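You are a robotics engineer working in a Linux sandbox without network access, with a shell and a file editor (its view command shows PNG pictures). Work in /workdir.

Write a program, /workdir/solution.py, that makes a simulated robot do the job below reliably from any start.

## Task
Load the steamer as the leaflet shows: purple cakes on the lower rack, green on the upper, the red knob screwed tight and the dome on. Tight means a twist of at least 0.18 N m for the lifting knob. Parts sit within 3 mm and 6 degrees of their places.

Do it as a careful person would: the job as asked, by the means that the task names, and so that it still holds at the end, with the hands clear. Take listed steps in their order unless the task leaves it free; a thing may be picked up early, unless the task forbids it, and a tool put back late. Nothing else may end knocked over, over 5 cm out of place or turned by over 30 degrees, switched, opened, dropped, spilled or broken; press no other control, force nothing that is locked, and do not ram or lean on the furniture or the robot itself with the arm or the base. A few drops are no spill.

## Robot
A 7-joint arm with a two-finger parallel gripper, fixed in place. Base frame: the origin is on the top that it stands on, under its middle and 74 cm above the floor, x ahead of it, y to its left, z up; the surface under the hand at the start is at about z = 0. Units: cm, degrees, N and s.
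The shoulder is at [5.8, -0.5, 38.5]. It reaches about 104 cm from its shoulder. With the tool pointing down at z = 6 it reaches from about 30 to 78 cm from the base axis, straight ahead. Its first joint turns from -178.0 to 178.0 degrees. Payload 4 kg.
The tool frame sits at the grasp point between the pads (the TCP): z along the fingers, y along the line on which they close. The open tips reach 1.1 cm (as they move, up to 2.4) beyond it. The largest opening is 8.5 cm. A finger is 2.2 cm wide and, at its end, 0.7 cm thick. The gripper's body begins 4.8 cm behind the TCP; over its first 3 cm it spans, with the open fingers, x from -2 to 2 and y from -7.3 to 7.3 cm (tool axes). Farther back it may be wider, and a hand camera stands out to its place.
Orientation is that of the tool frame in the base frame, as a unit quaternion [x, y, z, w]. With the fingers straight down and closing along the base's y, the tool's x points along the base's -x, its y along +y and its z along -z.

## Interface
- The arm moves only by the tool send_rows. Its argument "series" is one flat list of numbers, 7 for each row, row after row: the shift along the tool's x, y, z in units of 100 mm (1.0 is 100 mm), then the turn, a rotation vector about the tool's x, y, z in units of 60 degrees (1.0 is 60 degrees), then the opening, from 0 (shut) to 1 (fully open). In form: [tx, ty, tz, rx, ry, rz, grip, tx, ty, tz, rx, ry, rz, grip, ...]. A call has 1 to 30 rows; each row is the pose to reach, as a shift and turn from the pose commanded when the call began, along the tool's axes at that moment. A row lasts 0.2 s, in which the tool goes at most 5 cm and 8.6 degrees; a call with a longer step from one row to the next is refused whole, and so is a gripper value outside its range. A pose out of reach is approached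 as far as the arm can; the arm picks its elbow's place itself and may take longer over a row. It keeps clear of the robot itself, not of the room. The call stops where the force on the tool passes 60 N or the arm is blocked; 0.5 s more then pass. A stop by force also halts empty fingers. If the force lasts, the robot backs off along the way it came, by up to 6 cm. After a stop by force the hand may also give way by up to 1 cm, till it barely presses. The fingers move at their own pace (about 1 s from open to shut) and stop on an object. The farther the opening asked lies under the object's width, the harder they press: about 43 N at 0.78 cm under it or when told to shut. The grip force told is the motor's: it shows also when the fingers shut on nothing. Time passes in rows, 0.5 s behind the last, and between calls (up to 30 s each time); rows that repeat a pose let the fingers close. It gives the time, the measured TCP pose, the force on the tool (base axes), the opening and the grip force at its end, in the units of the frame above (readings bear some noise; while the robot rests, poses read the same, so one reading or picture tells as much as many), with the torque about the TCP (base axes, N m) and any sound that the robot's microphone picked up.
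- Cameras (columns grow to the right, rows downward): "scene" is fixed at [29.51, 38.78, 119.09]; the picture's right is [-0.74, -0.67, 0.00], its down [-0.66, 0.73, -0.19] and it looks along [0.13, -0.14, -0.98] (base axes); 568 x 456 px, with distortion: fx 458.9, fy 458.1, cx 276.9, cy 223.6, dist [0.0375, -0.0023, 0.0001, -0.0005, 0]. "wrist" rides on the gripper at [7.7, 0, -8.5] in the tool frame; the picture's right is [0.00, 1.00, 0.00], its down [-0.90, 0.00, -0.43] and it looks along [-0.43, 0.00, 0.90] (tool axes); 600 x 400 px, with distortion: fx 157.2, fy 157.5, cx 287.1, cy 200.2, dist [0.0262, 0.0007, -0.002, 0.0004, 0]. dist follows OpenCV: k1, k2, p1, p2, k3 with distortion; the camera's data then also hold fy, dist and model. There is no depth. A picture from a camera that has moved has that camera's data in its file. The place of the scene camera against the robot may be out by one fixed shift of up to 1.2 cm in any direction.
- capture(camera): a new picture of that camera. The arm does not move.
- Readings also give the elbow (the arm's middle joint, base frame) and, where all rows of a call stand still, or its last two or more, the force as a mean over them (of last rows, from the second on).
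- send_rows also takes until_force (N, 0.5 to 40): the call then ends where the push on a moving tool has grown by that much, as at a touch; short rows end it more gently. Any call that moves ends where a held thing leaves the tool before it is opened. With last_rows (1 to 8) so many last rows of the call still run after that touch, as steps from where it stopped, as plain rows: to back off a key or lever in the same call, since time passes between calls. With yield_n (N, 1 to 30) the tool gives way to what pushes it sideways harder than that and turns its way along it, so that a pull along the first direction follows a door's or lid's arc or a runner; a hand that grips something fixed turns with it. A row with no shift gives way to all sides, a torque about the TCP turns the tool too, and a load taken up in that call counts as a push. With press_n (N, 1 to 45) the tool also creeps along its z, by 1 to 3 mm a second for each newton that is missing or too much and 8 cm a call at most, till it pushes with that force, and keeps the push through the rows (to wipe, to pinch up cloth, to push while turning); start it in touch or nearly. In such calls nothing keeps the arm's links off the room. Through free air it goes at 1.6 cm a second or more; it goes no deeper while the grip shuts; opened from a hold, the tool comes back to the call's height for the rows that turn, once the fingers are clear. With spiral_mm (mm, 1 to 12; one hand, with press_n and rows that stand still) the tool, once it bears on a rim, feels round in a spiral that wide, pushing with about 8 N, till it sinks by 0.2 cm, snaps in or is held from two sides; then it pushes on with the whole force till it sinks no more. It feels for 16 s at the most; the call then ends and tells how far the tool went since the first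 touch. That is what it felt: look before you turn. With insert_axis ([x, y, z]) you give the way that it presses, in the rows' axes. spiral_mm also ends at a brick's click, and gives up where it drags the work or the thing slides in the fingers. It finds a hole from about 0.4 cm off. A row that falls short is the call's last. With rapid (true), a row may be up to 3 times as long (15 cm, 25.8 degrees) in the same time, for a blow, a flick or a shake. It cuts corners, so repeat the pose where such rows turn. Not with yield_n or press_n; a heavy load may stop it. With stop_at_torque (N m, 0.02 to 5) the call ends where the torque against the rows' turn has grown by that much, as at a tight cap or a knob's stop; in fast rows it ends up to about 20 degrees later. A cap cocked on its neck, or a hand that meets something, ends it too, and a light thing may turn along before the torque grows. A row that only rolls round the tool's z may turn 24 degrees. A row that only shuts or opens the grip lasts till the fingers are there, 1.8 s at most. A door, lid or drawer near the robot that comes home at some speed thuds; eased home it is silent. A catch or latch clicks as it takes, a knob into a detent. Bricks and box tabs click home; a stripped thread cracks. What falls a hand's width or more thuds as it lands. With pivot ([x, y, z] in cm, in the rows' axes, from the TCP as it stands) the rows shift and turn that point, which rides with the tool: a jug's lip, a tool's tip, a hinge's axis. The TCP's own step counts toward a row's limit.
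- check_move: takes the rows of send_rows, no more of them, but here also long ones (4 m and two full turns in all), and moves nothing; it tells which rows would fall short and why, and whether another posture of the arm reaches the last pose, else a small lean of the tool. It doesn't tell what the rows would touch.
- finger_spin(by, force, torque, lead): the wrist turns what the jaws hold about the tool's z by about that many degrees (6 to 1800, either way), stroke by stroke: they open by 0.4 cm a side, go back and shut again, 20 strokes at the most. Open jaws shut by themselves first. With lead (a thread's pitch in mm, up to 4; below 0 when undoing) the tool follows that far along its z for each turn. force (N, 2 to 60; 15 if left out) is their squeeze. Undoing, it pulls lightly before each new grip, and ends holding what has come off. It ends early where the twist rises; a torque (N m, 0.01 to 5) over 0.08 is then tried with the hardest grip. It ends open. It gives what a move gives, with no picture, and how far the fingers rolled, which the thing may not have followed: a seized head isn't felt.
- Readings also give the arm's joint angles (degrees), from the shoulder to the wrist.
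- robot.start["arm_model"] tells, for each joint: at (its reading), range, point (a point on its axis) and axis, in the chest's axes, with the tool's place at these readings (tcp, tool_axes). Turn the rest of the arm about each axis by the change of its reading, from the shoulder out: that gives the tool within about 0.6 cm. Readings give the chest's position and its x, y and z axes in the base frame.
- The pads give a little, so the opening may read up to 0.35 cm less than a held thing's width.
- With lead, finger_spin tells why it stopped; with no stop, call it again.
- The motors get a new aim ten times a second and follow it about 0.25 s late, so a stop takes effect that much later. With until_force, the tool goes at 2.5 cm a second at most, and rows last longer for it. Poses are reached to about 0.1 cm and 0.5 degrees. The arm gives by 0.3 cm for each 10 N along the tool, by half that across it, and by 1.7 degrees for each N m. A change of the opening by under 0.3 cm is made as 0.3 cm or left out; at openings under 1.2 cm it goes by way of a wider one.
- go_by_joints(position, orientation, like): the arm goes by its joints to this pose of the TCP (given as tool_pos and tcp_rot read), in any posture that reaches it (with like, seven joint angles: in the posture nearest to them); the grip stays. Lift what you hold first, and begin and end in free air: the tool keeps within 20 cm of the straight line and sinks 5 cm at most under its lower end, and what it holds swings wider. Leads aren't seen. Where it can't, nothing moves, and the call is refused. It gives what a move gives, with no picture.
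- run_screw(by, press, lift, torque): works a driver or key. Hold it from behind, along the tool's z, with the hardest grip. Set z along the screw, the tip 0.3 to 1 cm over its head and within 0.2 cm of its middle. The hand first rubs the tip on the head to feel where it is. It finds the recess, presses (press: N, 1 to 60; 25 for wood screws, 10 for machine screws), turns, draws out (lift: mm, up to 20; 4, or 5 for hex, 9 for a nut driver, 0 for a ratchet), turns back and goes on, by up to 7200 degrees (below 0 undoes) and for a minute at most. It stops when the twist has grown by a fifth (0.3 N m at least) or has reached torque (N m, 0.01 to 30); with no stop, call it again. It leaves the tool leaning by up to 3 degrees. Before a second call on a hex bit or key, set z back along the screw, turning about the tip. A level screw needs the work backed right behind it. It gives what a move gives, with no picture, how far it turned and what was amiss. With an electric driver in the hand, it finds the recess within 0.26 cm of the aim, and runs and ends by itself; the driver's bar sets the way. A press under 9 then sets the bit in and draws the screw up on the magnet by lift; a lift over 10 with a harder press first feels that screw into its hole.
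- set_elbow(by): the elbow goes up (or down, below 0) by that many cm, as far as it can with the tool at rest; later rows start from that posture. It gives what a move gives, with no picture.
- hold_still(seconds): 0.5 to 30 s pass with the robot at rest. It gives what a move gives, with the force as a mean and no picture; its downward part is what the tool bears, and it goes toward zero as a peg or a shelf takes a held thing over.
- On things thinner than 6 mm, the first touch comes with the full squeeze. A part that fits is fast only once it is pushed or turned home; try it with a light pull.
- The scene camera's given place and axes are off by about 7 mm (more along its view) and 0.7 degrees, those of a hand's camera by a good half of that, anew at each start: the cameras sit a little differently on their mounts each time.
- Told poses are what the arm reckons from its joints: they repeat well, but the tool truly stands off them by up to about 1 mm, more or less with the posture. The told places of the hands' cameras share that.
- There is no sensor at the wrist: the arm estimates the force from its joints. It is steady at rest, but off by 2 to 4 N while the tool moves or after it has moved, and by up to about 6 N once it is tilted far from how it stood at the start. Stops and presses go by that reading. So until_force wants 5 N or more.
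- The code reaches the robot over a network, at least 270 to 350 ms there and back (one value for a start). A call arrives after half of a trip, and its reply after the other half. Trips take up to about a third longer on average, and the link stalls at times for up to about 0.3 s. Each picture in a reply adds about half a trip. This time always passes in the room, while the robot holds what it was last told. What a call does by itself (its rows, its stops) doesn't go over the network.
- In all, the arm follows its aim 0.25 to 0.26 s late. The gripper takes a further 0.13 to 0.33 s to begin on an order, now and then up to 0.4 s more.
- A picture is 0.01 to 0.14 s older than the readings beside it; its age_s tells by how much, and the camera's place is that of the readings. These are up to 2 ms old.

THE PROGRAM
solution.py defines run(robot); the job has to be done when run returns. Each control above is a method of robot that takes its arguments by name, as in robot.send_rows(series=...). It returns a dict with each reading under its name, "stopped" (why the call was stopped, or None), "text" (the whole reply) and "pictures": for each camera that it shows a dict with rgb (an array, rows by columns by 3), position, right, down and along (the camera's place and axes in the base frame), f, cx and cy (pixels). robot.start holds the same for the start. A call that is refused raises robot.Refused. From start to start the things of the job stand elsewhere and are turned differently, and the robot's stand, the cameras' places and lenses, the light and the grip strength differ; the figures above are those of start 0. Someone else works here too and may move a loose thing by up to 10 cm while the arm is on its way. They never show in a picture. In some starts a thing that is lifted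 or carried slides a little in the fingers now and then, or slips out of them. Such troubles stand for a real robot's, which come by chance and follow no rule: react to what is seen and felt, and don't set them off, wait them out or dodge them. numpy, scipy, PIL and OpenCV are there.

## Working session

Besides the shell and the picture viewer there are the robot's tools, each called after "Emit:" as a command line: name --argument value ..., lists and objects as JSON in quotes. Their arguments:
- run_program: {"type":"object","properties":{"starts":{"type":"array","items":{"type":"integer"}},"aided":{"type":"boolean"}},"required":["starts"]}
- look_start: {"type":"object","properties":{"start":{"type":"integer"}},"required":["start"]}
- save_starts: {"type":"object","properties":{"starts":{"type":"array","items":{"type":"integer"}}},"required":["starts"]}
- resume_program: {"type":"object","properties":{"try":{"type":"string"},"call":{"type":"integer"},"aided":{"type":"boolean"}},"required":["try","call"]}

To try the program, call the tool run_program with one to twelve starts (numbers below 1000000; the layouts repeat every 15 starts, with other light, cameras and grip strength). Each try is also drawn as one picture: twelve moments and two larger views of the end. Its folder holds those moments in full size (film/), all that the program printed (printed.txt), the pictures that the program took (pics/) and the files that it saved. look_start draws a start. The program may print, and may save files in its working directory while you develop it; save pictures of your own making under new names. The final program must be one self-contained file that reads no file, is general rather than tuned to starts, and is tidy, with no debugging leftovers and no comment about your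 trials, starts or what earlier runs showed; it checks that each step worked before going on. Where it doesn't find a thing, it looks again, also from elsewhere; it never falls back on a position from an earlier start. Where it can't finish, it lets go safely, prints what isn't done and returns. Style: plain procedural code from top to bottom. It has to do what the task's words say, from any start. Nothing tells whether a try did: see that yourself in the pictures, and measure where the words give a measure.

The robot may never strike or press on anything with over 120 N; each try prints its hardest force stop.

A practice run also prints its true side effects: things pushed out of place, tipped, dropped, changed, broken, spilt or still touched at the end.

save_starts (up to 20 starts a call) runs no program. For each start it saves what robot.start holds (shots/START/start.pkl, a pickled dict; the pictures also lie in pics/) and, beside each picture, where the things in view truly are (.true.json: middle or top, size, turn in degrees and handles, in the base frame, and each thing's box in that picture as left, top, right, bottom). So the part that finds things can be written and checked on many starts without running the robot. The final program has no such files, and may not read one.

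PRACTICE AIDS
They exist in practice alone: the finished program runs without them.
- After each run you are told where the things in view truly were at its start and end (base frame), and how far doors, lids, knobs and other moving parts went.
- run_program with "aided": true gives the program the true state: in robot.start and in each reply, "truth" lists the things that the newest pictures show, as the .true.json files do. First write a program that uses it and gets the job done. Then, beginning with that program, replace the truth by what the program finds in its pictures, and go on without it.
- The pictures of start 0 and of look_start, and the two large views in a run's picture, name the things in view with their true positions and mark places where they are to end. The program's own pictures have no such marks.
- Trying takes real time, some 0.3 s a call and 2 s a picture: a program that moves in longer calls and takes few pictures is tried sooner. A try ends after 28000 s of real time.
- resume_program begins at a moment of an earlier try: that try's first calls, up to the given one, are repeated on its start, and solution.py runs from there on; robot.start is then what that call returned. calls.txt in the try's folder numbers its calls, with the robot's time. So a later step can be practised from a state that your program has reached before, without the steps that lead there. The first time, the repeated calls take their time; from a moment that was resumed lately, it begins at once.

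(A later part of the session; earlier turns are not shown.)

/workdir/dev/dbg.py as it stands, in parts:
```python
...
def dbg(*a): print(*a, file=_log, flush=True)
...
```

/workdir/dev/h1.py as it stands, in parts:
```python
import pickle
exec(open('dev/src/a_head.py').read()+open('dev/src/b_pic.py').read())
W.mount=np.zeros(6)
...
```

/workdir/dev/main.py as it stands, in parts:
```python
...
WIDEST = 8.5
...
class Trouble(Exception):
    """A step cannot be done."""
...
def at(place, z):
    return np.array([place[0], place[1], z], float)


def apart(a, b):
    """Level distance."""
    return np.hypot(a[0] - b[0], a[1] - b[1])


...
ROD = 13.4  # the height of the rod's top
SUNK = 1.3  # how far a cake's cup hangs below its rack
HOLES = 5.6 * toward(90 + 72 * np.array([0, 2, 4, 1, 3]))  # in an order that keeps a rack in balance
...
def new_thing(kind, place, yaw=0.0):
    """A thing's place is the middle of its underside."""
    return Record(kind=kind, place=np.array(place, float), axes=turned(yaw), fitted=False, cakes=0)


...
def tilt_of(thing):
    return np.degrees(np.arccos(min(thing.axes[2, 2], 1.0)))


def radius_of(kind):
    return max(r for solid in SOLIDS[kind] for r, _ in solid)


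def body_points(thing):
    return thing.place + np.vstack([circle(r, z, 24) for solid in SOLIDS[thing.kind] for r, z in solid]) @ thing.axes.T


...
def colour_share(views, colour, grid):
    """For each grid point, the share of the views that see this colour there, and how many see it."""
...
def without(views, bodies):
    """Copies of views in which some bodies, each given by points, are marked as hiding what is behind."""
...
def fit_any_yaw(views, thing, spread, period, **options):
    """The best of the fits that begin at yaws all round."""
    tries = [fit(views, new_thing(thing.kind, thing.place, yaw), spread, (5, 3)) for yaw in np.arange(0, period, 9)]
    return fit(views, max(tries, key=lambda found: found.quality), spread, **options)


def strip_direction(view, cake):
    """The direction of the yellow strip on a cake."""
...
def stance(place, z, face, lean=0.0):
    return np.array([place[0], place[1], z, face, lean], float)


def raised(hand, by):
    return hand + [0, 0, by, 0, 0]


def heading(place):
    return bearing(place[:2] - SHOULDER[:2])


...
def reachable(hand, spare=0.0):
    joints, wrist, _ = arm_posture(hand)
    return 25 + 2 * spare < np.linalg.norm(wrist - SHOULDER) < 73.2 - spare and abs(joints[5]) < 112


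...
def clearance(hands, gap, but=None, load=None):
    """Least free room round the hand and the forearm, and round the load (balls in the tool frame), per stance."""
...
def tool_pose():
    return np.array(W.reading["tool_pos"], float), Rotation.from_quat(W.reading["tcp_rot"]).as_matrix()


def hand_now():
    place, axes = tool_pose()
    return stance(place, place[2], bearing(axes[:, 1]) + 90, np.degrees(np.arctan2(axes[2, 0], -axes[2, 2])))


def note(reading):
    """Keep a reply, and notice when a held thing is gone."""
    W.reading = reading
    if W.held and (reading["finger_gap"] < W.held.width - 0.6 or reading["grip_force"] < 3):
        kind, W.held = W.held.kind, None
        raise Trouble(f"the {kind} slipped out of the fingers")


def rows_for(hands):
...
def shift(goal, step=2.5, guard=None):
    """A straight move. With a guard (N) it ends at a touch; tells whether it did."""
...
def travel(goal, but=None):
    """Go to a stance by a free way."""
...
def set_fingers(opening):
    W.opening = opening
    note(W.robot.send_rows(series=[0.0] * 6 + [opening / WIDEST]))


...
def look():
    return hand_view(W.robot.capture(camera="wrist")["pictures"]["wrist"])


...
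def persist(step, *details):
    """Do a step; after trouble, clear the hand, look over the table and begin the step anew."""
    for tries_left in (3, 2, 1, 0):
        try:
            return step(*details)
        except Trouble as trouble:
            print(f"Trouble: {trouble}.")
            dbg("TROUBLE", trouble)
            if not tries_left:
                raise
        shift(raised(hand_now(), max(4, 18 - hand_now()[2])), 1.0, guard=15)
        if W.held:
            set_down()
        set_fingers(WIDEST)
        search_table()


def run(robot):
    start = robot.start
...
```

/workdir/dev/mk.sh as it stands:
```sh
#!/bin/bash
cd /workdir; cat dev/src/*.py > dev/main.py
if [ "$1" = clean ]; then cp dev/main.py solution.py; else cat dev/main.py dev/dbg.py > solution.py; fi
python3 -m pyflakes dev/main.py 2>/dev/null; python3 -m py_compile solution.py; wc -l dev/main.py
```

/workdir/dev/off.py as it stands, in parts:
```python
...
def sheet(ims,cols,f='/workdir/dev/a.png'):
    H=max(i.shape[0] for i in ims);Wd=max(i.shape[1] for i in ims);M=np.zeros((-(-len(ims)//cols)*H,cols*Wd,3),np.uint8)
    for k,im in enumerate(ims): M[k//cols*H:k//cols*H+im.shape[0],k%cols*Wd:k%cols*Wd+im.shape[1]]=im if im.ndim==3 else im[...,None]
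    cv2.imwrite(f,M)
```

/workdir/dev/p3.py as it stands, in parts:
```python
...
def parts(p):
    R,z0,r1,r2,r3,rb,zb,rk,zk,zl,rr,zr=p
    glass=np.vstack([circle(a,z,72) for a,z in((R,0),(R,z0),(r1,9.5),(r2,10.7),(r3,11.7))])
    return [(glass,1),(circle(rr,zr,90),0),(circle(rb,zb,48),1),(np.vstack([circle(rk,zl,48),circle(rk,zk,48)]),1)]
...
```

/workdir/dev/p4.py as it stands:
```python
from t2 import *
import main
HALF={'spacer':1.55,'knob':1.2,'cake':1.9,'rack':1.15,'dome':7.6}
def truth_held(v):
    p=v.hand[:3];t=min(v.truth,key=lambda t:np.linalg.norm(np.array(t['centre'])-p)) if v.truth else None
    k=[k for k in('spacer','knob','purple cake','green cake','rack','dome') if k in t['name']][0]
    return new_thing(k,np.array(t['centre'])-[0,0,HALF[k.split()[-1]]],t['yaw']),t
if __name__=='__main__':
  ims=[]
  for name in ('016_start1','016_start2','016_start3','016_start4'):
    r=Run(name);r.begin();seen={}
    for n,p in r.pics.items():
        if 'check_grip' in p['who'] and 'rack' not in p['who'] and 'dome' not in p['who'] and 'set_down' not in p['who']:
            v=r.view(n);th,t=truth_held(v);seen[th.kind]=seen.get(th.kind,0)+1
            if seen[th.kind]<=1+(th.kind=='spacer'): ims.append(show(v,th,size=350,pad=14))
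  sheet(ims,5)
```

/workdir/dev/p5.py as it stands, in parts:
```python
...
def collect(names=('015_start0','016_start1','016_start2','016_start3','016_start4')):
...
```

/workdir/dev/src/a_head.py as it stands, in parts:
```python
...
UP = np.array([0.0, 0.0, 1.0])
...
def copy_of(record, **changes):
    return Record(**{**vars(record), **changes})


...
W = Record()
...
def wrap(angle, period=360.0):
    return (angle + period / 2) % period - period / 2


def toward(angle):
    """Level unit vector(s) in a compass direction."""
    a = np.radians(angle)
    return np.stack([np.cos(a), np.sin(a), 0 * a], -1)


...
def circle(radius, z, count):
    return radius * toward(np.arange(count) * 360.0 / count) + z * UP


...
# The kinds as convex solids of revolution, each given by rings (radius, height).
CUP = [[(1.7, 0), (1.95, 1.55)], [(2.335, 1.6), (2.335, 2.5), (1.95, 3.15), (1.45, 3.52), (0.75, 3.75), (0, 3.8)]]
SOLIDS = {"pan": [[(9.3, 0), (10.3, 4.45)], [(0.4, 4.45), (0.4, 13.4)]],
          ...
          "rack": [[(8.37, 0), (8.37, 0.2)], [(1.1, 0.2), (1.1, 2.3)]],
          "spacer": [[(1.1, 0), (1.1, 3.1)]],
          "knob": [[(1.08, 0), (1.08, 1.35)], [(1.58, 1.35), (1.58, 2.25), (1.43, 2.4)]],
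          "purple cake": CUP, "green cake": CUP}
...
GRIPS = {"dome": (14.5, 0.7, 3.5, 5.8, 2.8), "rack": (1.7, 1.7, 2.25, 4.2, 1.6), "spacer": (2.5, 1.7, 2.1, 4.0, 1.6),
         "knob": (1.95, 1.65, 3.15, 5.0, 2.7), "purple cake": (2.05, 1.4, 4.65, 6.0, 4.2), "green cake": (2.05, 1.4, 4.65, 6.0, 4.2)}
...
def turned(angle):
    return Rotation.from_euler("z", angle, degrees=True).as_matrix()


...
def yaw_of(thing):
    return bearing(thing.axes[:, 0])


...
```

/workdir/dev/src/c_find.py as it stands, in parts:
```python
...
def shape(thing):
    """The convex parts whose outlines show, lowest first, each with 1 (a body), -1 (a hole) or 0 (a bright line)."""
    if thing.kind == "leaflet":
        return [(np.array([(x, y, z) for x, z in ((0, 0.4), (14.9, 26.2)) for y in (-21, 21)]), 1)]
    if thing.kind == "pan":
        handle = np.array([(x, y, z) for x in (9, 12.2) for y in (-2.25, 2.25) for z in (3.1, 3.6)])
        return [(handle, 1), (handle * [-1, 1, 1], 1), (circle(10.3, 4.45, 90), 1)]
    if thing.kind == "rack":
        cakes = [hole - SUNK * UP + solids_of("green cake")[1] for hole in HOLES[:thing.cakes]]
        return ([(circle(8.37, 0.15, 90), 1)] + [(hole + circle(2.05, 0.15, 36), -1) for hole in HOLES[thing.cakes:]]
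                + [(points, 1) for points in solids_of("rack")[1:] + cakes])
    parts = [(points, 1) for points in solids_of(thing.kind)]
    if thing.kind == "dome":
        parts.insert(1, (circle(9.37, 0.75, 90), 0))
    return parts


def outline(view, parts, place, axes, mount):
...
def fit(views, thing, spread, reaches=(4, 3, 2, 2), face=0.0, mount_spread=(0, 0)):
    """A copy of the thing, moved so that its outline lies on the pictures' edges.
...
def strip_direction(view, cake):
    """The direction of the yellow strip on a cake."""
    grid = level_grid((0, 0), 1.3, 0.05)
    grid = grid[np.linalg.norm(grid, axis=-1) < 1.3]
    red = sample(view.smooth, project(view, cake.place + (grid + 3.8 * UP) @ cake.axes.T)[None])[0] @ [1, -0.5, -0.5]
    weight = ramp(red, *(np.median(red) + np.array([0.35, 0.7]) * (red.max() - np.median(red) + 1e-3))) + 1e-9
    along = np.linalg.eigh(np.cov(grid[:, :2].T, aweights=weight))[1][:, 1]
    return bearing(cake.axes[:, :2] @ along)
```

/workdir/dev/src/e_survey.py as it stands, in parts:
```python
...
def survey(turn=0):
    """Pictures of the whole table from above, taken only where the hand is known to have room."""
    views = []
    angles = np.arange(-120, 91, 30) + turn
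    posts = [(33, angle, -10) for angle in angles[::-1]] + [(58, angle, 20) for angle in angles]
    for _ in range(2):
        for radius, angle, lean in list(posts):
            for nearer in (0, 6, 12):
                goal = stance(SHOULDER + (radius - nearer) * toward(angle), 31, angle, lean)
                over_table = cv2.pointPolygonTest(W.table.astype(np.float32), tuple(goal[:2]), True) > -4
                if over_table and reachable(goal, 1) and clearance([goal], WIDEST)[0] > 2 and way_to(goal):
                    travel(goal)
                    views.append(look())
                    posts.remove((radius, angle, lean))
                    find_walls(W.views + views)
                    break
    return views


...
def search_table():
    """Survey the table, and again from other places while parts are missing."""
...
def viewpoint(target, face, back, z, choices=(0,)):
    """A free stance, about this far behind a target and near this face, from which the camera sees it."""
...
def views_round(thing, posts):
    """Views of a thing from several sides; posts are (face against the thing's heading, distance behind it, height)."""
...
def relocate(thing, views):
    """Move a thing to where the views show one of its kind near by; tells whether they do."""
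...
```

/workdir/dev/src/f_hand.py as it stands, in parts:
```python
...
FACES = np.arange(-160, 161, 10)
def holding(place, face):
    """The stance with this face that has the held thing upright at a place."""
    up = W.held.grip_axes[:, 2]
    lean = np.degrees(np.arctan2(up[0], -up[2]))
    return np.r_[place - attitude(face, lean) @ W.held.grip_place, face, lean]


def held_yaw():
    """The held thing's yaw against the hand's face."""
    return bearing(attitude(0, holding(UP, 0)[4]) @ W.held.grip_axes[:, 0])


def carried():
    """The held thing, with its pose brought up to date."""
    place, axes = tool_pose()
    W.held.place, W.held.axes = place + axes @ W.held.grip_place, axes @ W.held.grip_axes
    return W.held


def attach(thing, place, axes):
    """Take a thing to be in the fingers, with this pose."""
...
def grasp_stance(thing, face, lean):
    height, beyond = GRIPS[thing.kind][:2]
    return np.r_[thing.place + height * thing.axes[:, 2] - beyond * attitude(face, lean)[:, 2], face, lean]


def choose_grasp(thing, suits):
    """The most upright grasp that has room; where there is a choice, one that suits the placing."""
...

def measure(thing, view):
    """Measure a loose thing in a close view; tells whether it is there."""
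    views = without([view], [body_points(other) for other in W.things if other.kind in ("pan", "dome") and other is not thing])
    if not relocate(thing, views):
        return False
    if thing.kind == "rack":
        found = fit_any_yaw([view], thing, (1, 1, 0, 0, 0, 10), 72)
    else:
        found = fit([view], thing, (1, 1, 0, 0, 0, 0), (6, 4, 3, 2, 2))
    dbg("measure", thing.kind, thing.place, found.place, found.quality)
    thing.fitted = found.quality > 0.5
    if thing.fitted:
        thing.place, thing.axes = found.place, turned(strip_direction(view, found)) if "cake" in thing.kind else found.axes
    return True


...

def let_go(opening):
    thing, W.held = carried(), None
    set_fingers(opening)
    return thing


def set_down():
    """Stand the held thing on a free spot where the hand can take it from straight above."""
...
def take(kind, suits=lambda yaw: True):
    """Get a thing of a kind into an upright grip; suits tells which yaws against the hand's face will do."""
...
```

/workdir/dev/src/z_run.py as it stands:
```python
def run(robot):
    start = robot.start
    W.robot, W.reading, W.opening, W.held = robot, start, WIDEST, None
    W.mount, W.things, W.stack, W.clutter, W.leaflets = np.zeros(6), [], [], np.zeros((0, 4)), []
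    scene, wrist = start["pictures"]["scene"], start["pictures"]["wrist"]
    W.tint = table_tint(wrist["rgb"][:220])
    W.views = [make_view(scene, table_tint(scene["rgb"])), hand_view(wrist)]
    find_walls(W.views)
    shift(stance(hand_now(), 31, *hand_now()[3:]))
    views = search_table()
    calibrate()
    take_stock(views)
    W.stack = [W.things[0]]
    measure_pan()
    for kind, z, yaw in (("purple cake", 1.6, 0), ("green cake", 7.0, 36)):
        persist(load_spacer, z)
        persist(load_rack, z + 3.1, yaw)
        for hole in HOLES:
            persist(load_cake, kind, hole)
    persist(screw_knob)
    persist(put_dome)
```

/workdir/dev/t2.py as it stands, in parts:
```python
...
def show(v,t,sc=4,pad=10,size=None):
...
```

```bash
cd /workdir/dev; python3 - <<'E'
s=open('src/a_head.py').read()
s=s.replace("CUP = [[(1.7, 0), (1.95, 1.55)], [(2.335, 1.6), (2.335, 2.5), (1.95, 3.15), (1.45, 3.52), (0.75, 3.75), (0, 3.8)]]",
"CUP = [[(1.7, 0), (1.95, 1.3)], [(2.28, 1.3), (2.36, 2.5), (1.9, 3.15), (1.45, 3.52), (0.75, 3.75), (0, 3.8)]]")
s=s.replace('"spacer": [[(1.1, 0), (1.1, 3.1)]],','"spacer": [[(1.1, 0), (1.1, 2.9), (0.94, 3.1)]],')
s=s.replace('"knob": [[(1.08, 0), (1.08, 1.35)], [(1.58, 1.35), (1.58, 2.25), (1.43, 2.4)]],','"knob": [[(1.1, 0), (1.29, 0.5), (1.57, 2.2), (1.44, 2.4)]],')
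open('src/a_head.py','w').write(s)
s=open('src/c_find.py').read()
s=s.replace('''        parts.insert(1, (circle(9.37, 0.75, 90), 0))
''','''        parts.insert(1, (circle(9.37, 0.75, 90), 0))
    if "cake" in thing.kind:
        parts.append((np.array([(x, y, z) for x in (-0.9, 0.9) for y in (-0.17, 0.17) for z in (3.77, 3.85)]), 1))
''')
open('src/c_find.py','w').write(s)
E
cat > p8.py <<'E'
from p5 import *
D=collect();rng=np.random.default_rng(0)
def moved(t,face,dx,dz,tilt,yaw=0):
    h=GRIPS[t.kind][0];R=Rotation.from_rotvec(toward(face+90)*tilt,degrees=True).as_matrix();A=R@t.axes@turned(yaw)
    return copy_of(t,axes=A,place=t.place+h*t.axes[:,2]-h*A[:,2]+dx*toward(face)+dz*UP)
for kind in D:
  for size in (0,.5,1):
    E=[];t0=time.time()
    for v,t,m,h in [d for d in D[kind] if d[3]][:14]:
        W.mount=m;face=v.hand[3]
        g=moved(t,face,*(size*rng.uniform(-1,1,4)*[.6,.6,15,10]))
        sp=(.3,.05,.3,0,8,5*(kind in('cake','rack')))
        T=[fit([v],moved(g,face,dx,0,tl),sp,(6,4,3,2,2),face) for dx,tl in ((0,0),(-.5,0),(.5,0),(0,-10),(0,10))]
        f=max(T,key=lambda f:f.quality)
        E.append([*((f.place-t.place)@turned(face)),f.axes[:,2]@toward(face)*57,wrap(yaw_of(f)-yaw_of(t)) if kind in('cake','rack') else 0,f.quality,T[0].quality])
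    E=np.array(E);print(kind,size,'rms',np.sqrt((E**2).mean(0))[:5],'max',abs(E).max(0)[:5],'q',E[:,5].min().round(2),E[:,5].mean().round(2),'%.2fs'%((time.time()-t0)/len(E)))
E
time python3 p8.py
```

```text
spacer 0 rms [0.26 0.05 0.18 4.01 0.  ] max [ 0.81  0.1   0.44 11.17  0.  ] q 0.66 0.76 0.05s
spacer 0.5 rms [0.25 0.05 0.21 4.69 0.  ] max [ 0.73  0.09  0.39 12.15  0.  ] q 0.65 0.75 0.04s
spacer 1 rms [0.11 0.05 0.25 3.85 0.  ] max [0.2  0.1  0.41 6.99 0.  ] q 0.62 0.73 0.05s
rack 0 rms [0.1  0.08 0.04 0.43 0.34] max [0.18 0.18 0.07 1.28 0.58] q 0.67 0.84 0.28s
rack 0.5 rms [0.1  0.08 0.04 0.44 0.34] max [0.18 0.18 0.07 1.4  0.57] q 0.68 0.84 0.28s
rack 1 rms [0.14 0.08 0.04 1.56 1.73] max [0.36 0.18 0.07 5.6  5.02] q 0.4 0.78 0.27s
cake 0 rms [0.18 0.07 0.11 1.56 1.03] max [0.29 0.13 0.17 2.96 2.34] q 0.78 0.86 0.08s
cake 0.5 rms [0.17 0.07 0.1  1.47 1.18] max [0.29 0.12 0.17 3.35 2.23] q 0.76 0.85 0.07s
cake 1 rms [0.18 0.07 0.12 1.63 4.69] max [ 0.29  0.12  0.23  3.26 16.41] q 0.69 0.82 0.07s
knob 0 rms [0.17 0.04 0.16 9.01 0.  ] max [ 0.23  0.05  0.29 11.94  0.  ] q 0.62 0.76 0.05s
knob 0.5 rms [0.16 0.04 0.17 9.28 0.  ] max [ 0.22  0.06  0.3  12.13  0.  ] q 0.6 0.78 0.05s
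knob 1 rms [0.23 0.04 0.38 9.69 0.  ] max [ 0.37  0.06  0.71 13.54  0.  ] q 0.64 0.74 0.05s
dome 0 rms [0.06 0.08 0.07 0.23 0.  ] max [0.07 0.16 0.13 0.35 0.  ] q 0.65 0.67 0.19s
dome 0.5 rms [0.06 0.08 0.04 0.22 0.  ] max [0.08 0.15 0.08 0.35 0.  ] q 0.65 0.67 0.20s
dome 1 rms [0.56 0.08 0.29 3.63 0.  ] max [0.95 0.16 0.46 5.36 0.  ] q 0.48 0.56 0.21s
real	0m27.093s
user	0m24.922s
sys	0m1.757s
```

```bash
cd /workdir/dev; python3 - <<'E'
s=open('src/f_hand.py').read()
a=s.index('def measure(thing, view)');b=s.index('def let_go(')
s=s[:a]+'''def fit_cake(view, cake, spread, face=0.0):
    """Fit a cake, and its strip, whatever way that points."""
    rough = fit([view], cake, np.r_[spread[:5], 0], (6, 4, 3), face)
    rough.axes = rough.axes @ turned(wrap(strip_direction(view, rough) - yaw_of(rough), 180))
    return fit([view], copy_of(cake, axes=cake.axes @ turned(yaw_of(rough) - yaw_of(cake))), spread, (6, 4, 3, 2, 2), face)


def measure(thing, view):
    """Measure a loose thing in a close view; tells whether it is there."""
    views = without([view], [body_points(other) for other in W.things if other.kind in ("pan", "dome") and other is not thing])
    if not relocate(thing, views):
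        return False
    if thing.kind == "rack":
        found = fit_any_yaw([view], thing, (1, 1, 0, 0, 0, 10), 72)
    elif "cake" in thing.kind:
        found = fit_cake(view, thing, (1, 1, 0, 0, 0, 5))
    else:
        found = fit([view], thing, (1, 1, 0, 0, 0, 0), (6, 4, 3, 2, 2))
    dbg("measure", thing.kind, thing.place, found.place, found.quality)
    thing.fitted = found.quality > 0.5
    if thing.fitted:
        thing.place, thing.axes = found.place, found.axes
    return True


def grip(thing, hand):
    """Go down on a thing from just above, and close the fingers on it."""
    opening, thing.width = W.opening, GRIPS[thing.kind][2]
    shift(raised(hand, 3))
    if shift(hand, 0.5, guard=10):
        raise Trouble(f"the fingers met something beside the {thing.kind}")
    set_fingers(GRIPS[thing.kind][4])
    if abs(W.reading["finger_gap"] - thing.width) > 0.3:
        set_fingers(opening)
        raise Trouble(f"the fingers did not get hold of the {thing.kind}")
    across = tool_pose()[1][:, 1]
    attach(thing, thing.place - across * ((thing.place - tool_pose()[0]) @ across), thing.axes)


def pick(thing, suits):
    """Look at a thing from close by, grip it and lift it."""
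    set_fingers(GRIPS[thing.kind][3])
    for _ in range(5):
        hand = choose_grasp(thing, suits)
        travel(raised(hand, 5), thing)
        expected = thing.place
        if not measure(thing, look()):
            raise Trouble(f"the {thing.kind} is not where it was")
        if thing.fitted and apart(expected, thing.place) < 1.2:
            break
    else:
        raise Trouble(f"the {thing.kind} does not stand as it should")
    hand = choose_grasp(thing, suits) if hand[4] == 0 else grasp_stance(thing, *hand[3:])
    travel(raised(hand, 5), thing)
    grip(thing, hand)
    shift(raised(hand_now(), 5), 1.0)


def check_grip():
    """Measure how the held thing lies in the fingers now; tells whether that is clear."""
    thing, view, face = carried(), look(), hand_now()[3]
    if "cake" in thing.kind:
        tries = [fit_cake(view, thing, (0.2, 0.05, 0.2, 0, 2, 5), face)]
    elif thing.kind == "rack":
        tries = [fit([view], copy_of(thing, axes=turned(turn) @ thing.axes), (0.3, 0.1, 0.3, 1, 5, 5), (6, 4, 3, 2, 2), face)
                 for turn in (0, -8, 8, -16, 16)]
    elif thing.kind == "dome":
        tries = [fit([view], copy_of(thing, place=thing.place + ahead * toward(face)), (0.3, 0.1, 0.3, 0.5, 3, 0), (6, 4, 3, 2, 2), face)
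                 for ahead in (0, -0.4, 0.4)]
    else:
        tries = [fit([view], thing, (0.1, 0.03, 0.1, 0, 0, 0), (4, 3, 2, 2), face)]
    found = max(tries, key=lambda found: found.quality)
    dbg("grip", thing.kind, thing.grip_place, (found.place - thing.place) @ tool_pose()[1], tilt_of(found), wrap(yaw_of(found) - yaw_of(thing)), found.quality)
    if found.quality < 0.55 or (thing.kind in ("spacer", "knob") and np.linalg.norm(found.place - thing.place) > 0.3):
        return False
    attach(thing, found.place, found.axes)
    return True


def trust_grip():
    if not check_grip():
        raise Trouble(f"the {W.held.kind} has slid in the fingers")


'''+s[b:]
open('src/f_hand.py','w').write(s)
E
cat > src/g_job.py <<'E'
# ---------------------------------------------------------------- the steamer

def racks():
    return [thing for thing in W.stack if thing.kind == "rack"]


def past_held(view):
    """A view with the held thing marked as hiding what is behind."""
    return without([view], [body_points(carried())] if W.held else [])[0]


def handle_yaw(views, pan):
    """The yaw, within a quarter turn of the pan's present one, at which its dark handles show."""
    yaws = yaw_of(pan) + np.arange(-90, 90, 2)
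    pads = np.array([(x, y, 3.6) for x in (-11.7, -11.1, 11.1, 11.7) for y in np.linspace(-2, 2, 9)])
    points = np.array([pan.place + pads @ turned(yaw).T for yaw in yaws])
    return yaws[(colour_share(views, "black", points)[0] - colour_share(views, "table", points)[0]).mean(1).argmax()]


def measure_pan():
    """Measure the pan from all round; what is in it goes with it."""
    pan = W.stack[0]
    for _ in range(3):
        views = views_round(pan, [(turn, 4, 18.5) for turn in (-130, -45, 45, 130)])
        rims = without(views, [body_points(thing) for thing in W.stack[1:] if thing.place[2] > 8])
        found = fit(rims, pan, (1, 1, 0, 0, 0, 0), (8, 6, 4))
        found = fit(rims, new_thing("pan", found.place, handle_yaw(rims, found)), (1, 1, 0, 0, 0, 3))
        dbg("pan", len(views), found.place, yaw_of(found), found.quality)
        if found.quality < 0.6:
            found = copy_of(pan)
            relocate(found, views)
        place, turn = pan.place, found.axes @ pan.axes.T
        for thing in W.stack:
            thing.place, thing.axes = found.place + turn @ (thing.place - place), turn @ thing.axes
        if hasattr(found, "quality"):
            return
    raise Trouble("the pan cannot be measured")


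def inspect(face):
    """Look into the steamer, and make sure of its place and of its top rack's yaw; gives the view."""
    pan, held = W.stack[0], W.held
    top = racks()[-1] if racks() else pan
    back = max(7.5, radius_of(held.kind) + 4) if held else 7.5
    for _ in range(2):
        hand = viewpoint(pan.place, face, back, ROD + 1.8 + (held.grip_place[2] if held else 2.4), sorted(FACES, key=abs))
        if hand is None:
            raise Trouble("there is no room to look into the steamer")
        travel(hand)
        view = past_held(look())
        tries = [fit([view], copy_of(top, axes=turned(turn) @ top.axes), (0.2, 0.2, 0, 0, 0, 3)) for turn in (0, -6, 6)]
        found = max(tries, key=lambda found: found.quality)
        dbg("inspect", top.kind, found.place, found.place - top.place, tilt_of(found), wrap(yaw_of(found) - yaw_of(pan), 72), found.quality)
        if found.quality > 0.35 and apart(found.place, pan.place) < 0.3:
            if top is not pan:
                top.axes = found.axes
            return view
        measure_pan()
    raise Trouble(f"the {top.kind} does not look as it should")


def free_faces(place, opening):
    """The faces with which the hand has room to go down to a TCP place and open there."""
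    faces = heading(place) + FACES
    return [face for face in faces if reachable(stance(place, place[2], face), 0.5)
            and clearance([stance(place, place[2] + rise, face) for rise in (0, 2, 4, 7)], opening).min() > 0.1]


def over_rod(face):
    """Bring the held thing over the rod."""
    inspect(face)
    travel(holding(at(W.stack[0].place, ROD + 1.8), face))
    trust_grip()
    shift(holding(at(W.stack[0].place, ROD + 0.7), face), 0.5)


def lower_to(z, step):
    """Lower the held thing straight down till its underside is at a height; tells whether it touched first."""
    return shift(raised(hand_now(), z - carried().place[2]), step, guard=6)


def feel_for_hole(width):
    note(W.robot.send_rows(series=rows_for([hand_now()] * 2), press_n=6, spiral_mm=width))


def slide_on_rod(face, low):
    """Thread the held thing on the rod, feeling for the bore where it catches, and lower it."""
    over_rod(face)
    for _ in range(5):
        touched = carried().place[2] > ROD - 2 and lower_to(ROD - 2.2, 0.2) or lower_to(low, 0.6)
        if not touched or carried().place[2] < low + 0.4:
            return
        feel_for_hole(4 if carried().place[2] > ROD - 0.6 else 2)
        if carried().place[2] < low + 0.4:
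            return
    raise Trouble(f"the {W.held.kind} does not go on the rod")


def leave(seat, opening):
    """Let go of the held thing, which has reached its seat, and lift the hand out of the steamer."""
    thing = carried()
    thing.place, thing.axes, W.held = seat, turned(yaw_of(thing)), None
    W.stack.append(thing)
    set_fingers(opening)
    shift(stance(hand_now(), max(ROD + 4.2, hand_now()[2] + 4), *hand_now()[3:]), 1.5)


def load_spacer(z):
    pan = W.stack[0]
    if W.stack[-1].kind != "spacer":
        take("spacer")
        slide_on_rod(heading(pan.place), max(z + 0.1, 4.5))
        leave(at(pan.place, z), 3.2)
    view = inspect(heading(pan.place))
    dark = colour_share([view], "black", W.stack[-1].place + circle(0.85, 3.1, 24)[None])[0].mean()
    dbg("spacer dark", dark)
    if dark < 0.0:
        W.stack.pop()
        raise Trouble("the spacer is not on the rod")


def turn_rack(yaw):
    """Turn the rack, held on the rod, till it shows this yaw against the pan."""
    for _ in range(3):
        check_grip()
        off = wrap(yaw_of(W.stack[0]) + yaw - yaw_of(carried()), 72)
        if abs(off) < 0.7:
            return
        shift(hand_now() + [0, 0, 0, off, 0])


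def true_rack(yaw):
    """Make sure that the top rack shows this yaw against the pan; if not, turn it by its hub."""
    pan, rack = W.stack[0], racks()[-1]
    for _ in range(3):
        off = wrap(yaw_of(pan) + yaw - yaw_of(rack), 72)
        if abs(off) < 1.8:
            return
        face = heading(pan.place) + wrap(yaw_of(rack) - heading(pan.place), 45)
        hand = stance(pan.place, max(rack.place[2] + 3.4, ROD - 4.7), face)
        set_fingers(3.2)
        travel(stance(hand, ROD + 4.2, face))
        grip(rack, hand)
        turn_rack(yaw)
        W.stack[W.stack.index(rack)].axes, W.held = turned(yaw_of(carried())), None
        rack.place = at(pan.place, rack.seat)
        set_fingers(3.2)
        shift(stance(hand_now(), ROD + 4.2, *hand_now()[3:]), 1.5)
        inspect(face)
    raise Trouble("the rack does not stay as it is turned")


def load_rack(z, yaw):
    pan = W.stack[0]
    if W.stack[-1].kind != "rack":
        rack = take("rack")
        trust_grip()
        slide_on_rod(heading(pan.place) + wrap(yaw_of(pan) + yaw - held_yaw() - heading(pan.place), 72), max(z + 0.1, 5.3))
        turn_rack(yaw)
        rack.seat = z
        leave(at(pan.place, z), 3.2)
    inspect(hand_now()[3])
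    true_rack(yaw)


def seat_of(index):
    rack = racks()[-1]
    return rack.place + rack.axes @ (HOLES[index] - SUNK * UP)


def seat_cake(index, face):
    """Lower the held cake into a hole from above it, with its strip along the pan's handles."""
    shift(holding(seat_of(index) + 4.5 * UP, face))
    trust_grip()
    face += wrap(yaw_of(W.stack[0]) - yaw_of(carried()), 180)
    shift(holding(seat_of(index) + 2.2 * UP, face))
    if lower_to(seat_of(index)[2] + 0.4, 0.3) and carried().place[2] > seat_of(index)[2] + 0.8:
        raise Trouble("the cake does not go into its hole")
    racks()[-1].cakes += 1
    leave(seat_of(index), 5.6)


def load_cake(kind, index):
    pan, rack = W.stack[0], racks()[-1]
    faces = free_faces(seat_of(index) + 3.9 * UP, 5.6)

    def faces_for(yaw):
        """The free faces that turn a cake, held with this yaw, along the pan's handles; the easiest first."""
        fitting = [face + off for face in faces for off in [wrap(yaw_of(pan) - yaw - face, 180)] if abs(off) < 5.5]
        return sorted(fitting, key=lambda face: abs(face - heading(pan.place)))

    if rack.cakes == index:
        take(kind, lambda yaw: bool(faces_for(yaw)))
        face = faces_for(held_yaw())[0]
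        inspect(face)
        travel(holding(at(seat_of(index), ROD + 1.8), face))
        seat_cake(index, face)
    for _ in range(3):
        cake, view = W.stack[-1], inspect(hand_now()[3])
        found = fit_cake(view, copy_of(cake, place=seat_of(index)), (0.3, 0.3, 0.1, 0, 0, 5))
        off = wrap(yaw_of(found) - yaw_of(pan), 180)
        dbg("seated", found.place - seat_of(index), off, found.quality)
        if found.quality < 0.4 or apart(found.place, seat_of(index)) > 0.3:
            raise Trouble("the cake does not sit in its hole")
        if abs(off) < 4:
            return
        face = min(faces, key=lambda face: abs(wrap(face - hand_now()[3])))
        cake.place, cake.axes = found.place, found.axes
        hand = grasp_stance(cake, face, 0)
        travel(stance(hand, ROD + 4.2, face))
        grip(cake, hand)
        W.stack.pop()
        rack.cakes -= 1
        shift(raised(hand, 2), 0.5)
        seat_cake(index, face)
    raise Trouble("the cake does not stay as it is turned")


def screw_knob():
    pan = W.stack[0]
    knob = take("knob")
    over_rod(heading(pan.place) - 60)
    lower_to(ROD - 1.0, 0.1)
    W.held, stops = None, 0
    for _ in range(8):
        note(W.robot.finger_spin(by=720, force=15, torque=0.33, lead=1.25))
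        stops += "twist" in (W.reading["stopped"] or "")
        if stops == 2:
            break
    set_fingers(5.0)
    knob.place, knob.axes = at(pan.place, 12.4), np.eye(3)
    W.stack.append(knob)
    shift(raised(hand_now(), 4), 1.0)
    view = inspect(hand_now()[3])
    found = fit([view], knob, (0.2, 0.2, 0.3, 0, 0, 0))
    dbg("knob seated", found.place - knob.place, found.quality)


def put_dome():
    pan = W.stack[0]
    face = heading(pan.place)
    if W.stack[-1].kind != "dome":
        take("dome")
        travel(holding(at(pan.place, 16.8), face))
        for _ in range(3):
            trust_grip()
            shift(holding(at(pan.place, carried().place[2] - 0.8), face))
            if carried().place[2] > 6:
                lower_to(5.5, 1.0)
            if lower_to(3.0, 0.2) and carried().place[2] > 3.9:
                feel_for_hole(5)
            dbg("dome at", carried().place)
            if carried().place[2] < 3.9:
                break
            shift(raised(hand_now(), 3), 1.0)
        else:
            raise Trouble("the dome does not go into the pan")
        leave(at(pan.place, 3.4), 5.8)
    dome = W.stack[-1]
    travel(raised(grasp_stance(dome, face, 0), 5))
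    found = fit([look()], dome, (0.3, 0.3, 0.3, 2, 2, 0))
    dbg("dome seated", found.place - dome.place, tilt_of(found), found.quality)


E
python3 - <<'E'
s=open('/workdir/dev/src/z_run.py').read()
s=s.replace('''        if W.held:
            set_down()
        set_fingers(WIDEST)
        search_table()
''','''        if W.held:
            set_down()
        else:
            look()
            set_fingers(WIDEST)
            search_table()
''')
s=s.replace('''        for hole in HOLES:
            persist(load_cake, kind, hole)''','''        for index in range(5):
            persist(load_cake, kind, index)''')
open('/workdir/dev/src/z_run.py','w').write(s)
s=open('/workdir/dev/src/e_survey.py').read()
s=s.replace("views.append(look())\n    return views\n\n\ndef relocate","views.append(past_held(look()))\n    return views\n\n\ndef relocate")
open('/workdir/dev/src/e_survey.py','w').write(s)
E
./mk.sh
cat > p9.py <<'E'
from p5 import *
D=collect()
for kind in D:
    E=[]
    for v,t,m,h in [d for d in D[kind] if d[3]]:
        W.mount=m;face=v.hand[3]
        if kind=='cake': f=fit_cake(v,copy_of(t,axes=turned(25)@t.axes),(0.2, 0.05, 0.2, 0, 2, 5),face)
        elif kind in('spacer','knob'): f=fit([v], t, (0.1, 0.03, 0.1, 0, 0, 0), (4, 3, 2, 2), face)
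        else: continue
        E.append([*((f.place-t.place)@turned(face)),f.axes[:,2]@toward(face)*57,wrap(yaw_of(f)-yaw_of(t),180),f.quality])
    if E: print(kind,np.mean(E,0),np.min(E,0),np.max(E,0))
E
python3 p9.py
```

```text
1306 dev/main.py
spacer [ 0.    0.   -0.    0.    0.    0.66] [-0.06 -0.04 -0.06  0.    0.    0.38] [0.05 0.03 0.03 0.   0.   0.78]
cake [-0.06  0.02 -0.04  0.47 -1.61  0.82] [ -0.25  -0.05  -0.16  -1.69 -69.94   0.63] [0.16 0.12 0.08 2.07 2.47 0.96]
knob [-0.01 -0.   -0.    0.    0.    0.69] [-0.07 -0.02 -0.05  0.    0.    0.53] [0.04 0.01 0.07 0.   0.   0.78]
```

```bash
cd /workdir/dev; cat > p9.py <<'E'
from p5 import *
D=collect();ims=[]
for kind in D:
    for v,t,m,h in [d for d in D[kind] if d[3]]:
        W.mount=m;face=v.hand[3]
        if kind=='cake': f=fit_cake(v,copy_of(t,axes=turned(25)@t.axes),(0.2, 0.05, 0.2, 0, 2, 5),face)
        elif kind in('spacer','knob'): f=fit([v], t, (0.1, 0.03, 0.1, 0, 0, 0), (4, 3, 2, 2), face)
        else: continue
        if f.quality<.62 or abs(wrap(yaw_of(f)-yaw_of(t),180))>5: ims.append(show(v,f,size=400))
sheet(ims,4)
E
python3 p9.py
```

```text
(no output)
```

View /workdir/dev/a.png

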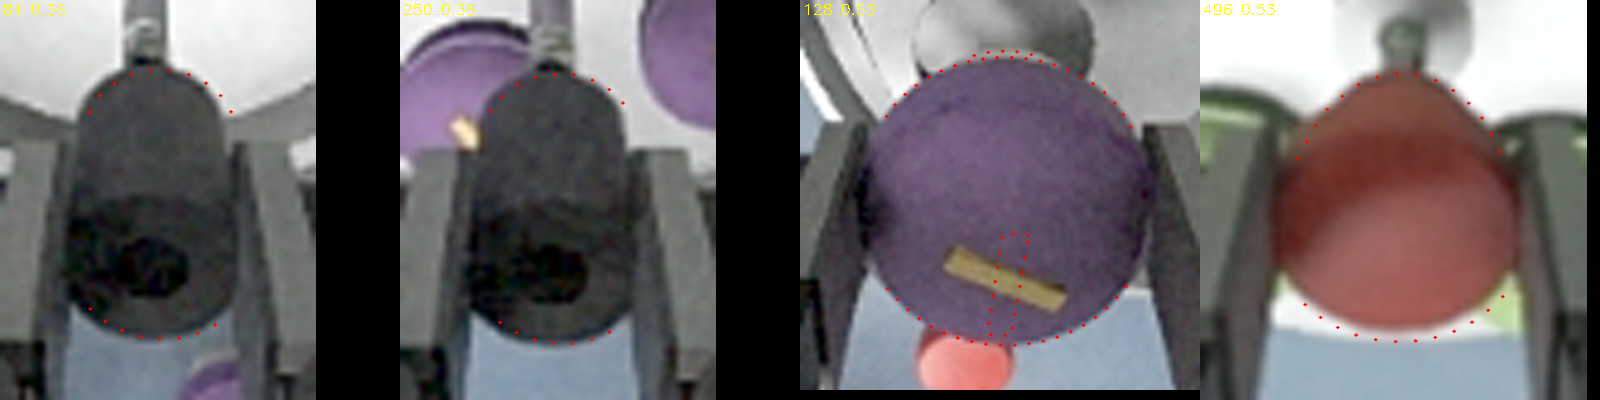

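```bash
cd /workdir/dev; sed -i 's/grid = level_grid((0, 0), 1.3, 0.05)/grid = level_grid((0, 0), 1, 0.05)/; s/axis=-1) < 1.3\]/axis=-1) < 0.95]/' src/c_find.py; sed -i 's/(0.1, 0.03, 0.1, 0, 0, 0)/(0.1, 0.1, 0.1, 0, 0, 0)/; s/if found.quality < 0.55 or (thing.kind/if found.quality < 0.5 or (thing.kind/' src/f_hand.py
cat > p9.py <<'E'
from p5 import *
D=collect()
for kind in D:
  for held in (1,0):
    E=[]
    for v,t,m,h in [d for d in D[kind] if d[3]==held]:
        W.mount=m;face=v.hand[3]
        if kind=='cake': f=fit_cake(v,copy_of(t,axes=turned(25)@t.axes),(0.2, 0.05, 0.2, 0, 2, 5) if h else (1,1,0,0,0,5),face)
        elif kind in('spacer','knob') and h: f=fit([v], t, (0.1, 0.1, 0.1, 0, 0, 0), (4, 3, 2, 2), face)
        else: continue
        E.append([*((f.place-t.place)@turned(face)),f.axes[:,2]@toward(face)*57,wrap(yaw_of(f)-yaw_of(t),180),f.quality])
    if E: print(kind,held,np.mean(E,0),np.min(E,0),np.max(E,0))
E
python3 p9.py; ./mk.sh
```

```text
spacer 1 [0.01 0.02 0.01 0.   0.   0.76] [-0.06 -0.1  -0.06  0.    0.    0.66] [0.05 0.15 0.03 0.   0.   0.82]
cake 1 [-0.06  0.02 -0.04  0.47  0.06  0.83] [-0.25 -0.05 -0.16 -1.67 -1.68  0.68] [0.15 0.12 0.07 2.08 2.6  0.96]
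cake 0 [-0.04  0.03  0.    0.    0.14  0.81] [-0.14 -0.09  0.    0.   -1.18  0.64] [0.05 0.23 0.   0.   1.63 0.9 ]
knob 1 [-0.01 -0.01 -0.    0.    0.    0.71] [-0.07 -0.07 -0.06  0.    0.    0.56] [0.04 0.03 0.07 0.   0.   0.77]
1306 dev/main.py
```

Emit:
run_program --starts '[5,6,7,8]' --aided true

```text
start 5: the program crashed; ended at 122 s after 63 calls; force stops 0; side effects: none; picture: runs/017_start5/film.png
truly, at the start (base frame, cm): spacer tube middle [33.4, 17.5, 1.6], turned 35.0 degrees; steaming rack middle [49.7, 36.8, 1.2], turned 107.0 degrees; purple cake cup middle [25.1, 1.9, 1.9], turned -159.0 degrees; purple cake cup middle [39.1, -9.9, 1.9], turned -85.0 degrees; purple cake cup middle [78.6, 36.3, 1.9], turned -43.0 degrees; purple cake cup middle [34.5, -2.2, 1.9], turned 18.0 degrees; purple cake cup middle [46.5, 17.5, 1.9], turned -147.0 degrees; spacer tube middle [41.5, 22.0, 1.6], turned -114.0 degrees; steaming rack middle [76.9, 16.2, 1.2], turned -132.0 degrees; green cake cup middle [62.9, 21.0, 1.9], turned 135.0 degrees; green cake cup middle [67.8, 40.7, 1.9], turned 129.0 degrees; green cake cup middle [39.7, 13.5, 1.9], turned -38.0 degrees; green cake cup middle [23.4, -25.1, 1.9], turned 136.0 degrees; green cake cup middle [102.6, 14.7, 1.9], turned -73.0 degrees; glass dome middle [47.0, -29.1, 7.6], turned -1.0 degrees; lifting knob middle [35.3, 7.9, 1.2], turned -58.0 degrees
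truly, at the end (base frame, cm): spacer tube middle [33.4, 17.5, 1.6], turned 35.0 degrees; steaming rack middle [49.7, 36.8, 1.2], turned 107.0 degrees; purple cake cup middle [25.1, 1.9, 1.9], turned -159.0 degrees; purple cake cup middle [39.1, -9.9, 1.9], turned -85.0 degrees; purple cake cup middle [78.6, 36.3, 1.9], turned -43.0 degrees; purple cake cup middle [34.5, -2.2, 1.9], turned 18.0 degrees; purple cake cup middle [46.5, 17.5, 1.9], turned -147.0 degrees; spacer tube middle [41.5, 22.0, 1.6], turned -114.0 degrees; steaming rack middle [76.9, 16.2, 1.2], turned -132.0 degrees; green cake cup middle [62.9, 21.0, 1.9], turned 135.0 degrees; green cake cup middle [67.8, 40.7, 1.9], turned 129.0 degrees; green cake cup middle [39.7, 13.5, 1.9], turned -38.0 degrees; green cake cup middle [23.4, -25.1, 1.9], turned 136.0 degrees; green cake cup middle [102.6, 14.7, 1.9], turned -73.0 degrees; glass dome middle [47.0, -29.1, 7.6], turned -1.0 degrees; lifting knob middle [35.3, 7.9, 1.2], turned -58.0 degrees
Traceback (most recent call last):
  File "solution.py", line 1340, in run
    try: _run(spy)
         ~~~~^^^^^
  File "solution.py", line 1301, in run
    persist(load_spacer, z)
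    ^^^^^^^
NameError: name 'persist' is not defined

start 6: the program crashed; ended at 125 s after 64 calls; force stops 0; side effects: none; picture: runs/017_start6/film.png
truly, at the start (base frame, cm): spacer tube middle [39.7, -21.3, 1.6], turned -52.0 degrees; steaming rack middle [57.6, -25.2, 1.2], turned 177.0 degrees; purple cake cup middle [3.1, -26.0, 1.9], turned 85.0 degrees; purple cake cup middle [18.0, -22.0, 1.9], turned 115.0 degrees; purple cake cup middle [69.7, -41.5, 1.9], turned 158.0 degrees; purple cake cup middle [26.5, -12.1, 1.9], turned -111.0 degrees; purple cake cup middle [9.7, -30.3, 1.9], turned -2.0 degrees; spacer tube middle [33.0, -17.1, 1.6], turned -126.0 degrees; steaming rack middle [55.6, -44.8, 1.2], turned 180.0 degrees; green cake cup middle [49.9, -10.0, 1.9], turned 30.0 degrees; green cake cup middle [69.8, -49.5, 1.9], turned 21.0 degrees; green cake cup middle [-4.1, -24.8, 1.9], turned 12.0 degrees; green cake cup middle [10.0, -37.5, 1.9], turned 119.0 degrees; green cake cup middle [64.8, -11.4, 1.9], turned 10.0 degrees; glass dome middle [-1.0, -54.0, 7.6], turned -1.0 degrees; steamer pan middle [32.0, -37.0, 6.7], turned 180.0 degrees
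truly, at the end (base frame, cm): spacer tube middle [39.7, -21.3, 1.6], turned -52.0 degrees; steaming rack middle [57.6, -25.2, 1.2], turned 177.0 degrees; purple cake cup middle [3.1, -26.0, 1.9], turned 85.0 degrees; purple cake cup middle [18.0, -22.0, 1.9], turned 115.0 degrees; purple cake cup middle [69.7, -41.5, 1.9], turned 158.0 degrees; purple cake cup middle [26.5, -12.1, 1.9], turned -111.0 degrees; purple cake cup middle [9.7, -30.3, 1.9], turned -2.0 degrees; spacer tube middle [33.0, -17.1, 1.6], turned -126.0 degrees; steaming rack middle [55.6, -44.8, 1.2], turned 180.0 degrees; green cake cup middle [49.9, -10.0, 1.9], turned 30.0 degrees; green cake cup middle [69.8, -49.5, 1.9], turned 21.0 degrees; green cake cup middle [-4.1, -24.8, 1.9], turned 12.0 degrees; green cake cup middle [10.0, -37.5, 1.9], turned 119.0 degrees; green cake cup middle [64.8, -11.4, 1.9], turned 10.0 degrees; glass dome middle [-1.0, -54.0, 7.6], turned -1.0 degrees; lifting knob middle [16.2, -48.4, 1.2], turned -88.0 degrees
Traceback (most recent call last):
  File "solution.py", line 1340, in run
    try: _run(spy)
         ~~~~^^^^^
  File "solution.py", line 1301, in run
    persist(load_spacer, z)
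    ^^^^^^^
NameError: name 'persist' is not defined

start 7: the program crashed; ended at 135 s after 68 calls; force stops 0; side effects: none; picture: runs/017_start7/film.png
truly, at the start (base frame, cm): spacer tube middle [39.5, 13.4, 1.6], turned 124.0 degrees; steaming rack middle [53.6, 27.0, 1.2], turned -146.0 degrees; purple cake cup middle [18.7, -1.0, 1.9], turned -108.0 degrees; purple cake cup middle [26.8, -19.9, 1.9], turned -91.0 degrees; purple cake cup middle [71.3, 31.7, 1.9], turned 102.0 degrees; purple cake cup middle [26.3, 11.2, 1.9], turned 138.0 degrees; purple cake cup middle [38.2, -18.8, 1.9], turned 35.0 degrees; spacer tube middle [31.6, 2.0, 1.6], turned 176.0 degrees; steaming rack middle [69.8, 7.7, 1.2], turned -133.0 degrees; green cake cup middle [50.8, 47.0, 1.9], turned -60.0 degrees; green cake cup middle [85.3, 11.7, 1.9], turned 118.0 degrees; green cake cup middle [31.0, -11.4, 1.9], turned -75.0 degrees; green cake cup middle [78.1, 23.4, 1.9], turned 153.0 degrees; glass dome middle [44.8, -34.3, 7.6], turned -135.0 degrees; lifting knob middle [37.1, 8.6, 1.2], turned 166.0 degrees; steamer pan middle [48.8, -3.5, 6.7], turned -135.0 degrees
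truly, at the end (base frame, cm): spacer tube middle [39.5, 13.4, 1.6], turned 124.0 degrees; steaming rack middle [53.6, 27.0, 1.2], turned -146.0 degrees; purple cake cup middle [18.7, -1.0, 1.9], turned -108.0 degrees; purple cake cup middle [26.8, -19.9, 1.9], turned -91.0 degrees; purple cake cup middle [71.3, 31.7, 1.9], turned 102.0 degrees; purple cake cup middle [26.3, 11.2, 1.9], turned 138.0 degrees; purple cake cup middle [38.2, -18.8, 1.9], turned 35.0 degrees; spacer tube middle [31.6, 2.0, 1.6], turned 176.0 degrees; steaming rack middle [69.8, 7.7, 1.2], turned -133.0 degrees; green cake cup middle [50.8, 47.0, 1.9], turned -60.0 degrees; green cake cup middle [85.3, 11.7, 1.9], turned 118.0 degrees; green cake cup middle [31.0, -11.4, 1.9], turned -75.0 degrees; green cake cup middle [25.1, -40.2, 1.9], turned -98.0 degrees; green cake cup middle [78.1, 23.4, 1.9], turned 153.0 degrees; glass dome middle [44.8, -34.3, 7.6], turned -135.0 degrees; lifting knob middle [37.1, 8.6, 1.2], turned 166.0 degrees
Traceback (most recent call last):
  File "solution.py", line 1340, in run
    try: _run(spy)
         ~~~~^^^^^
  File "solution.py", line 1301, in run
    persist(load_spacer, z)
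    ^^^^^^^
NameError: name 'persist' is not defined

start 8: the program crashed; ended at 136 s after 67 calls; force stops 0; side effects: none; picture: runs/017_start8/film.png
truly, at the start (base frame, cm): spacer tube middle [21.8, -33.8, 1.6], turned -168.0 degrees; steaming rack middle [22.5, 7.6, 1.2], turned -2.0 degrees; purple cake cup middle [20.2, -40.9, 1.9], turned 157.0 degrees; purple cake cup middle [42.8, -61.8, 1.9], turned -4.0 degrees; purple cake cup middle [59.9, 23.1, 1.9], turned -158.0 degrees; purple cake cup middle [19.0, -13.3, 1.9], turned -133.0 degrees; purple cake cup middle [37.4, -45.9, 1.9], turned 158.0 degrees; spacer tube middle [50.6, -9.8, 1.6], turned -67.0 degrees; steaming rack middle [44.8, 5.6, 1.2], turned -90.0 degrees; green cake cup middle [21.5, 23.8, 1.9], turned -5.0 degrees; green cake cup middle [51.0, 22.6, 1.9], turned -41.0 degrees; green cake cup middle [20.1, -50.9, 1.9], turned 7.0 degrees; green cake cup middle [27.1, -52.8, 1.9], turned 3.0 degrees; green cake cup middle [32.0, 22.1, 1.9], turned -137.0 degrees; glass dome middle [53.9, -42.4, 7.6], turned -90.0 degrees; lifting knob middle [33.3, -37.3, 1.2], turned 63.0 degrees
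truly, at the end (base frame, cm): spacer tube middle [21.8, -33.8, 1.6], turned -168.0 degrees; steaming rack middle [22.5, 7.6, 1.2], turned -2.0 degrees; purple cake cup middle [20.2, -40.9, 1.9], turned 157.0 degrees; purple cake cup middle [42.8, -61.8, 1.9], turned -4.0 degrees; purple cake cup middle [19.0, -13.3, 1.9], turned -133.0 degrees; purple cake cup middle [37.4, -45.9, 1.9], turned 158.0 degrees; spacer tube middle [50.6, -9.8, 1.6], turned -67.0 degrees; steaming rack middle [44.8, 5.6, 1.2], turned -90.0 degrees; green cake cup middle [21.5, 23.8, 1.9], turned -5.0 degrees; green cake cup middle [20.1, -50.9, 1.9], turned 7.0 degrees; green cake cup middle [27.1, -52.8, 1.9], turned 3.0 degrees; green cake cup middle [32.0, 22.1, 1.9], turned -137.0 degrees; glass dome middle [53.9, -42.4, 7.6], turned -90.0 degrees; lifting knob middle [33.3, -37.3, 1.2], turned 63.0 degrees; steamer pan middle [37.0, -18.0, 6.7], turned -90.0 degrees; leaflet middle [64.9, -7.1, 13.3], turned -91.0 degrees
Traceback (most recent call last):
  File "solution.py", line 1340, in run
    try: _run(spy)
         ~~~~^^^^^
  File "solution.py", line 1301, in run
    persist(load_spacer, z)
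    ^^^^^^^
NameError: name 'persist' is not defined
```

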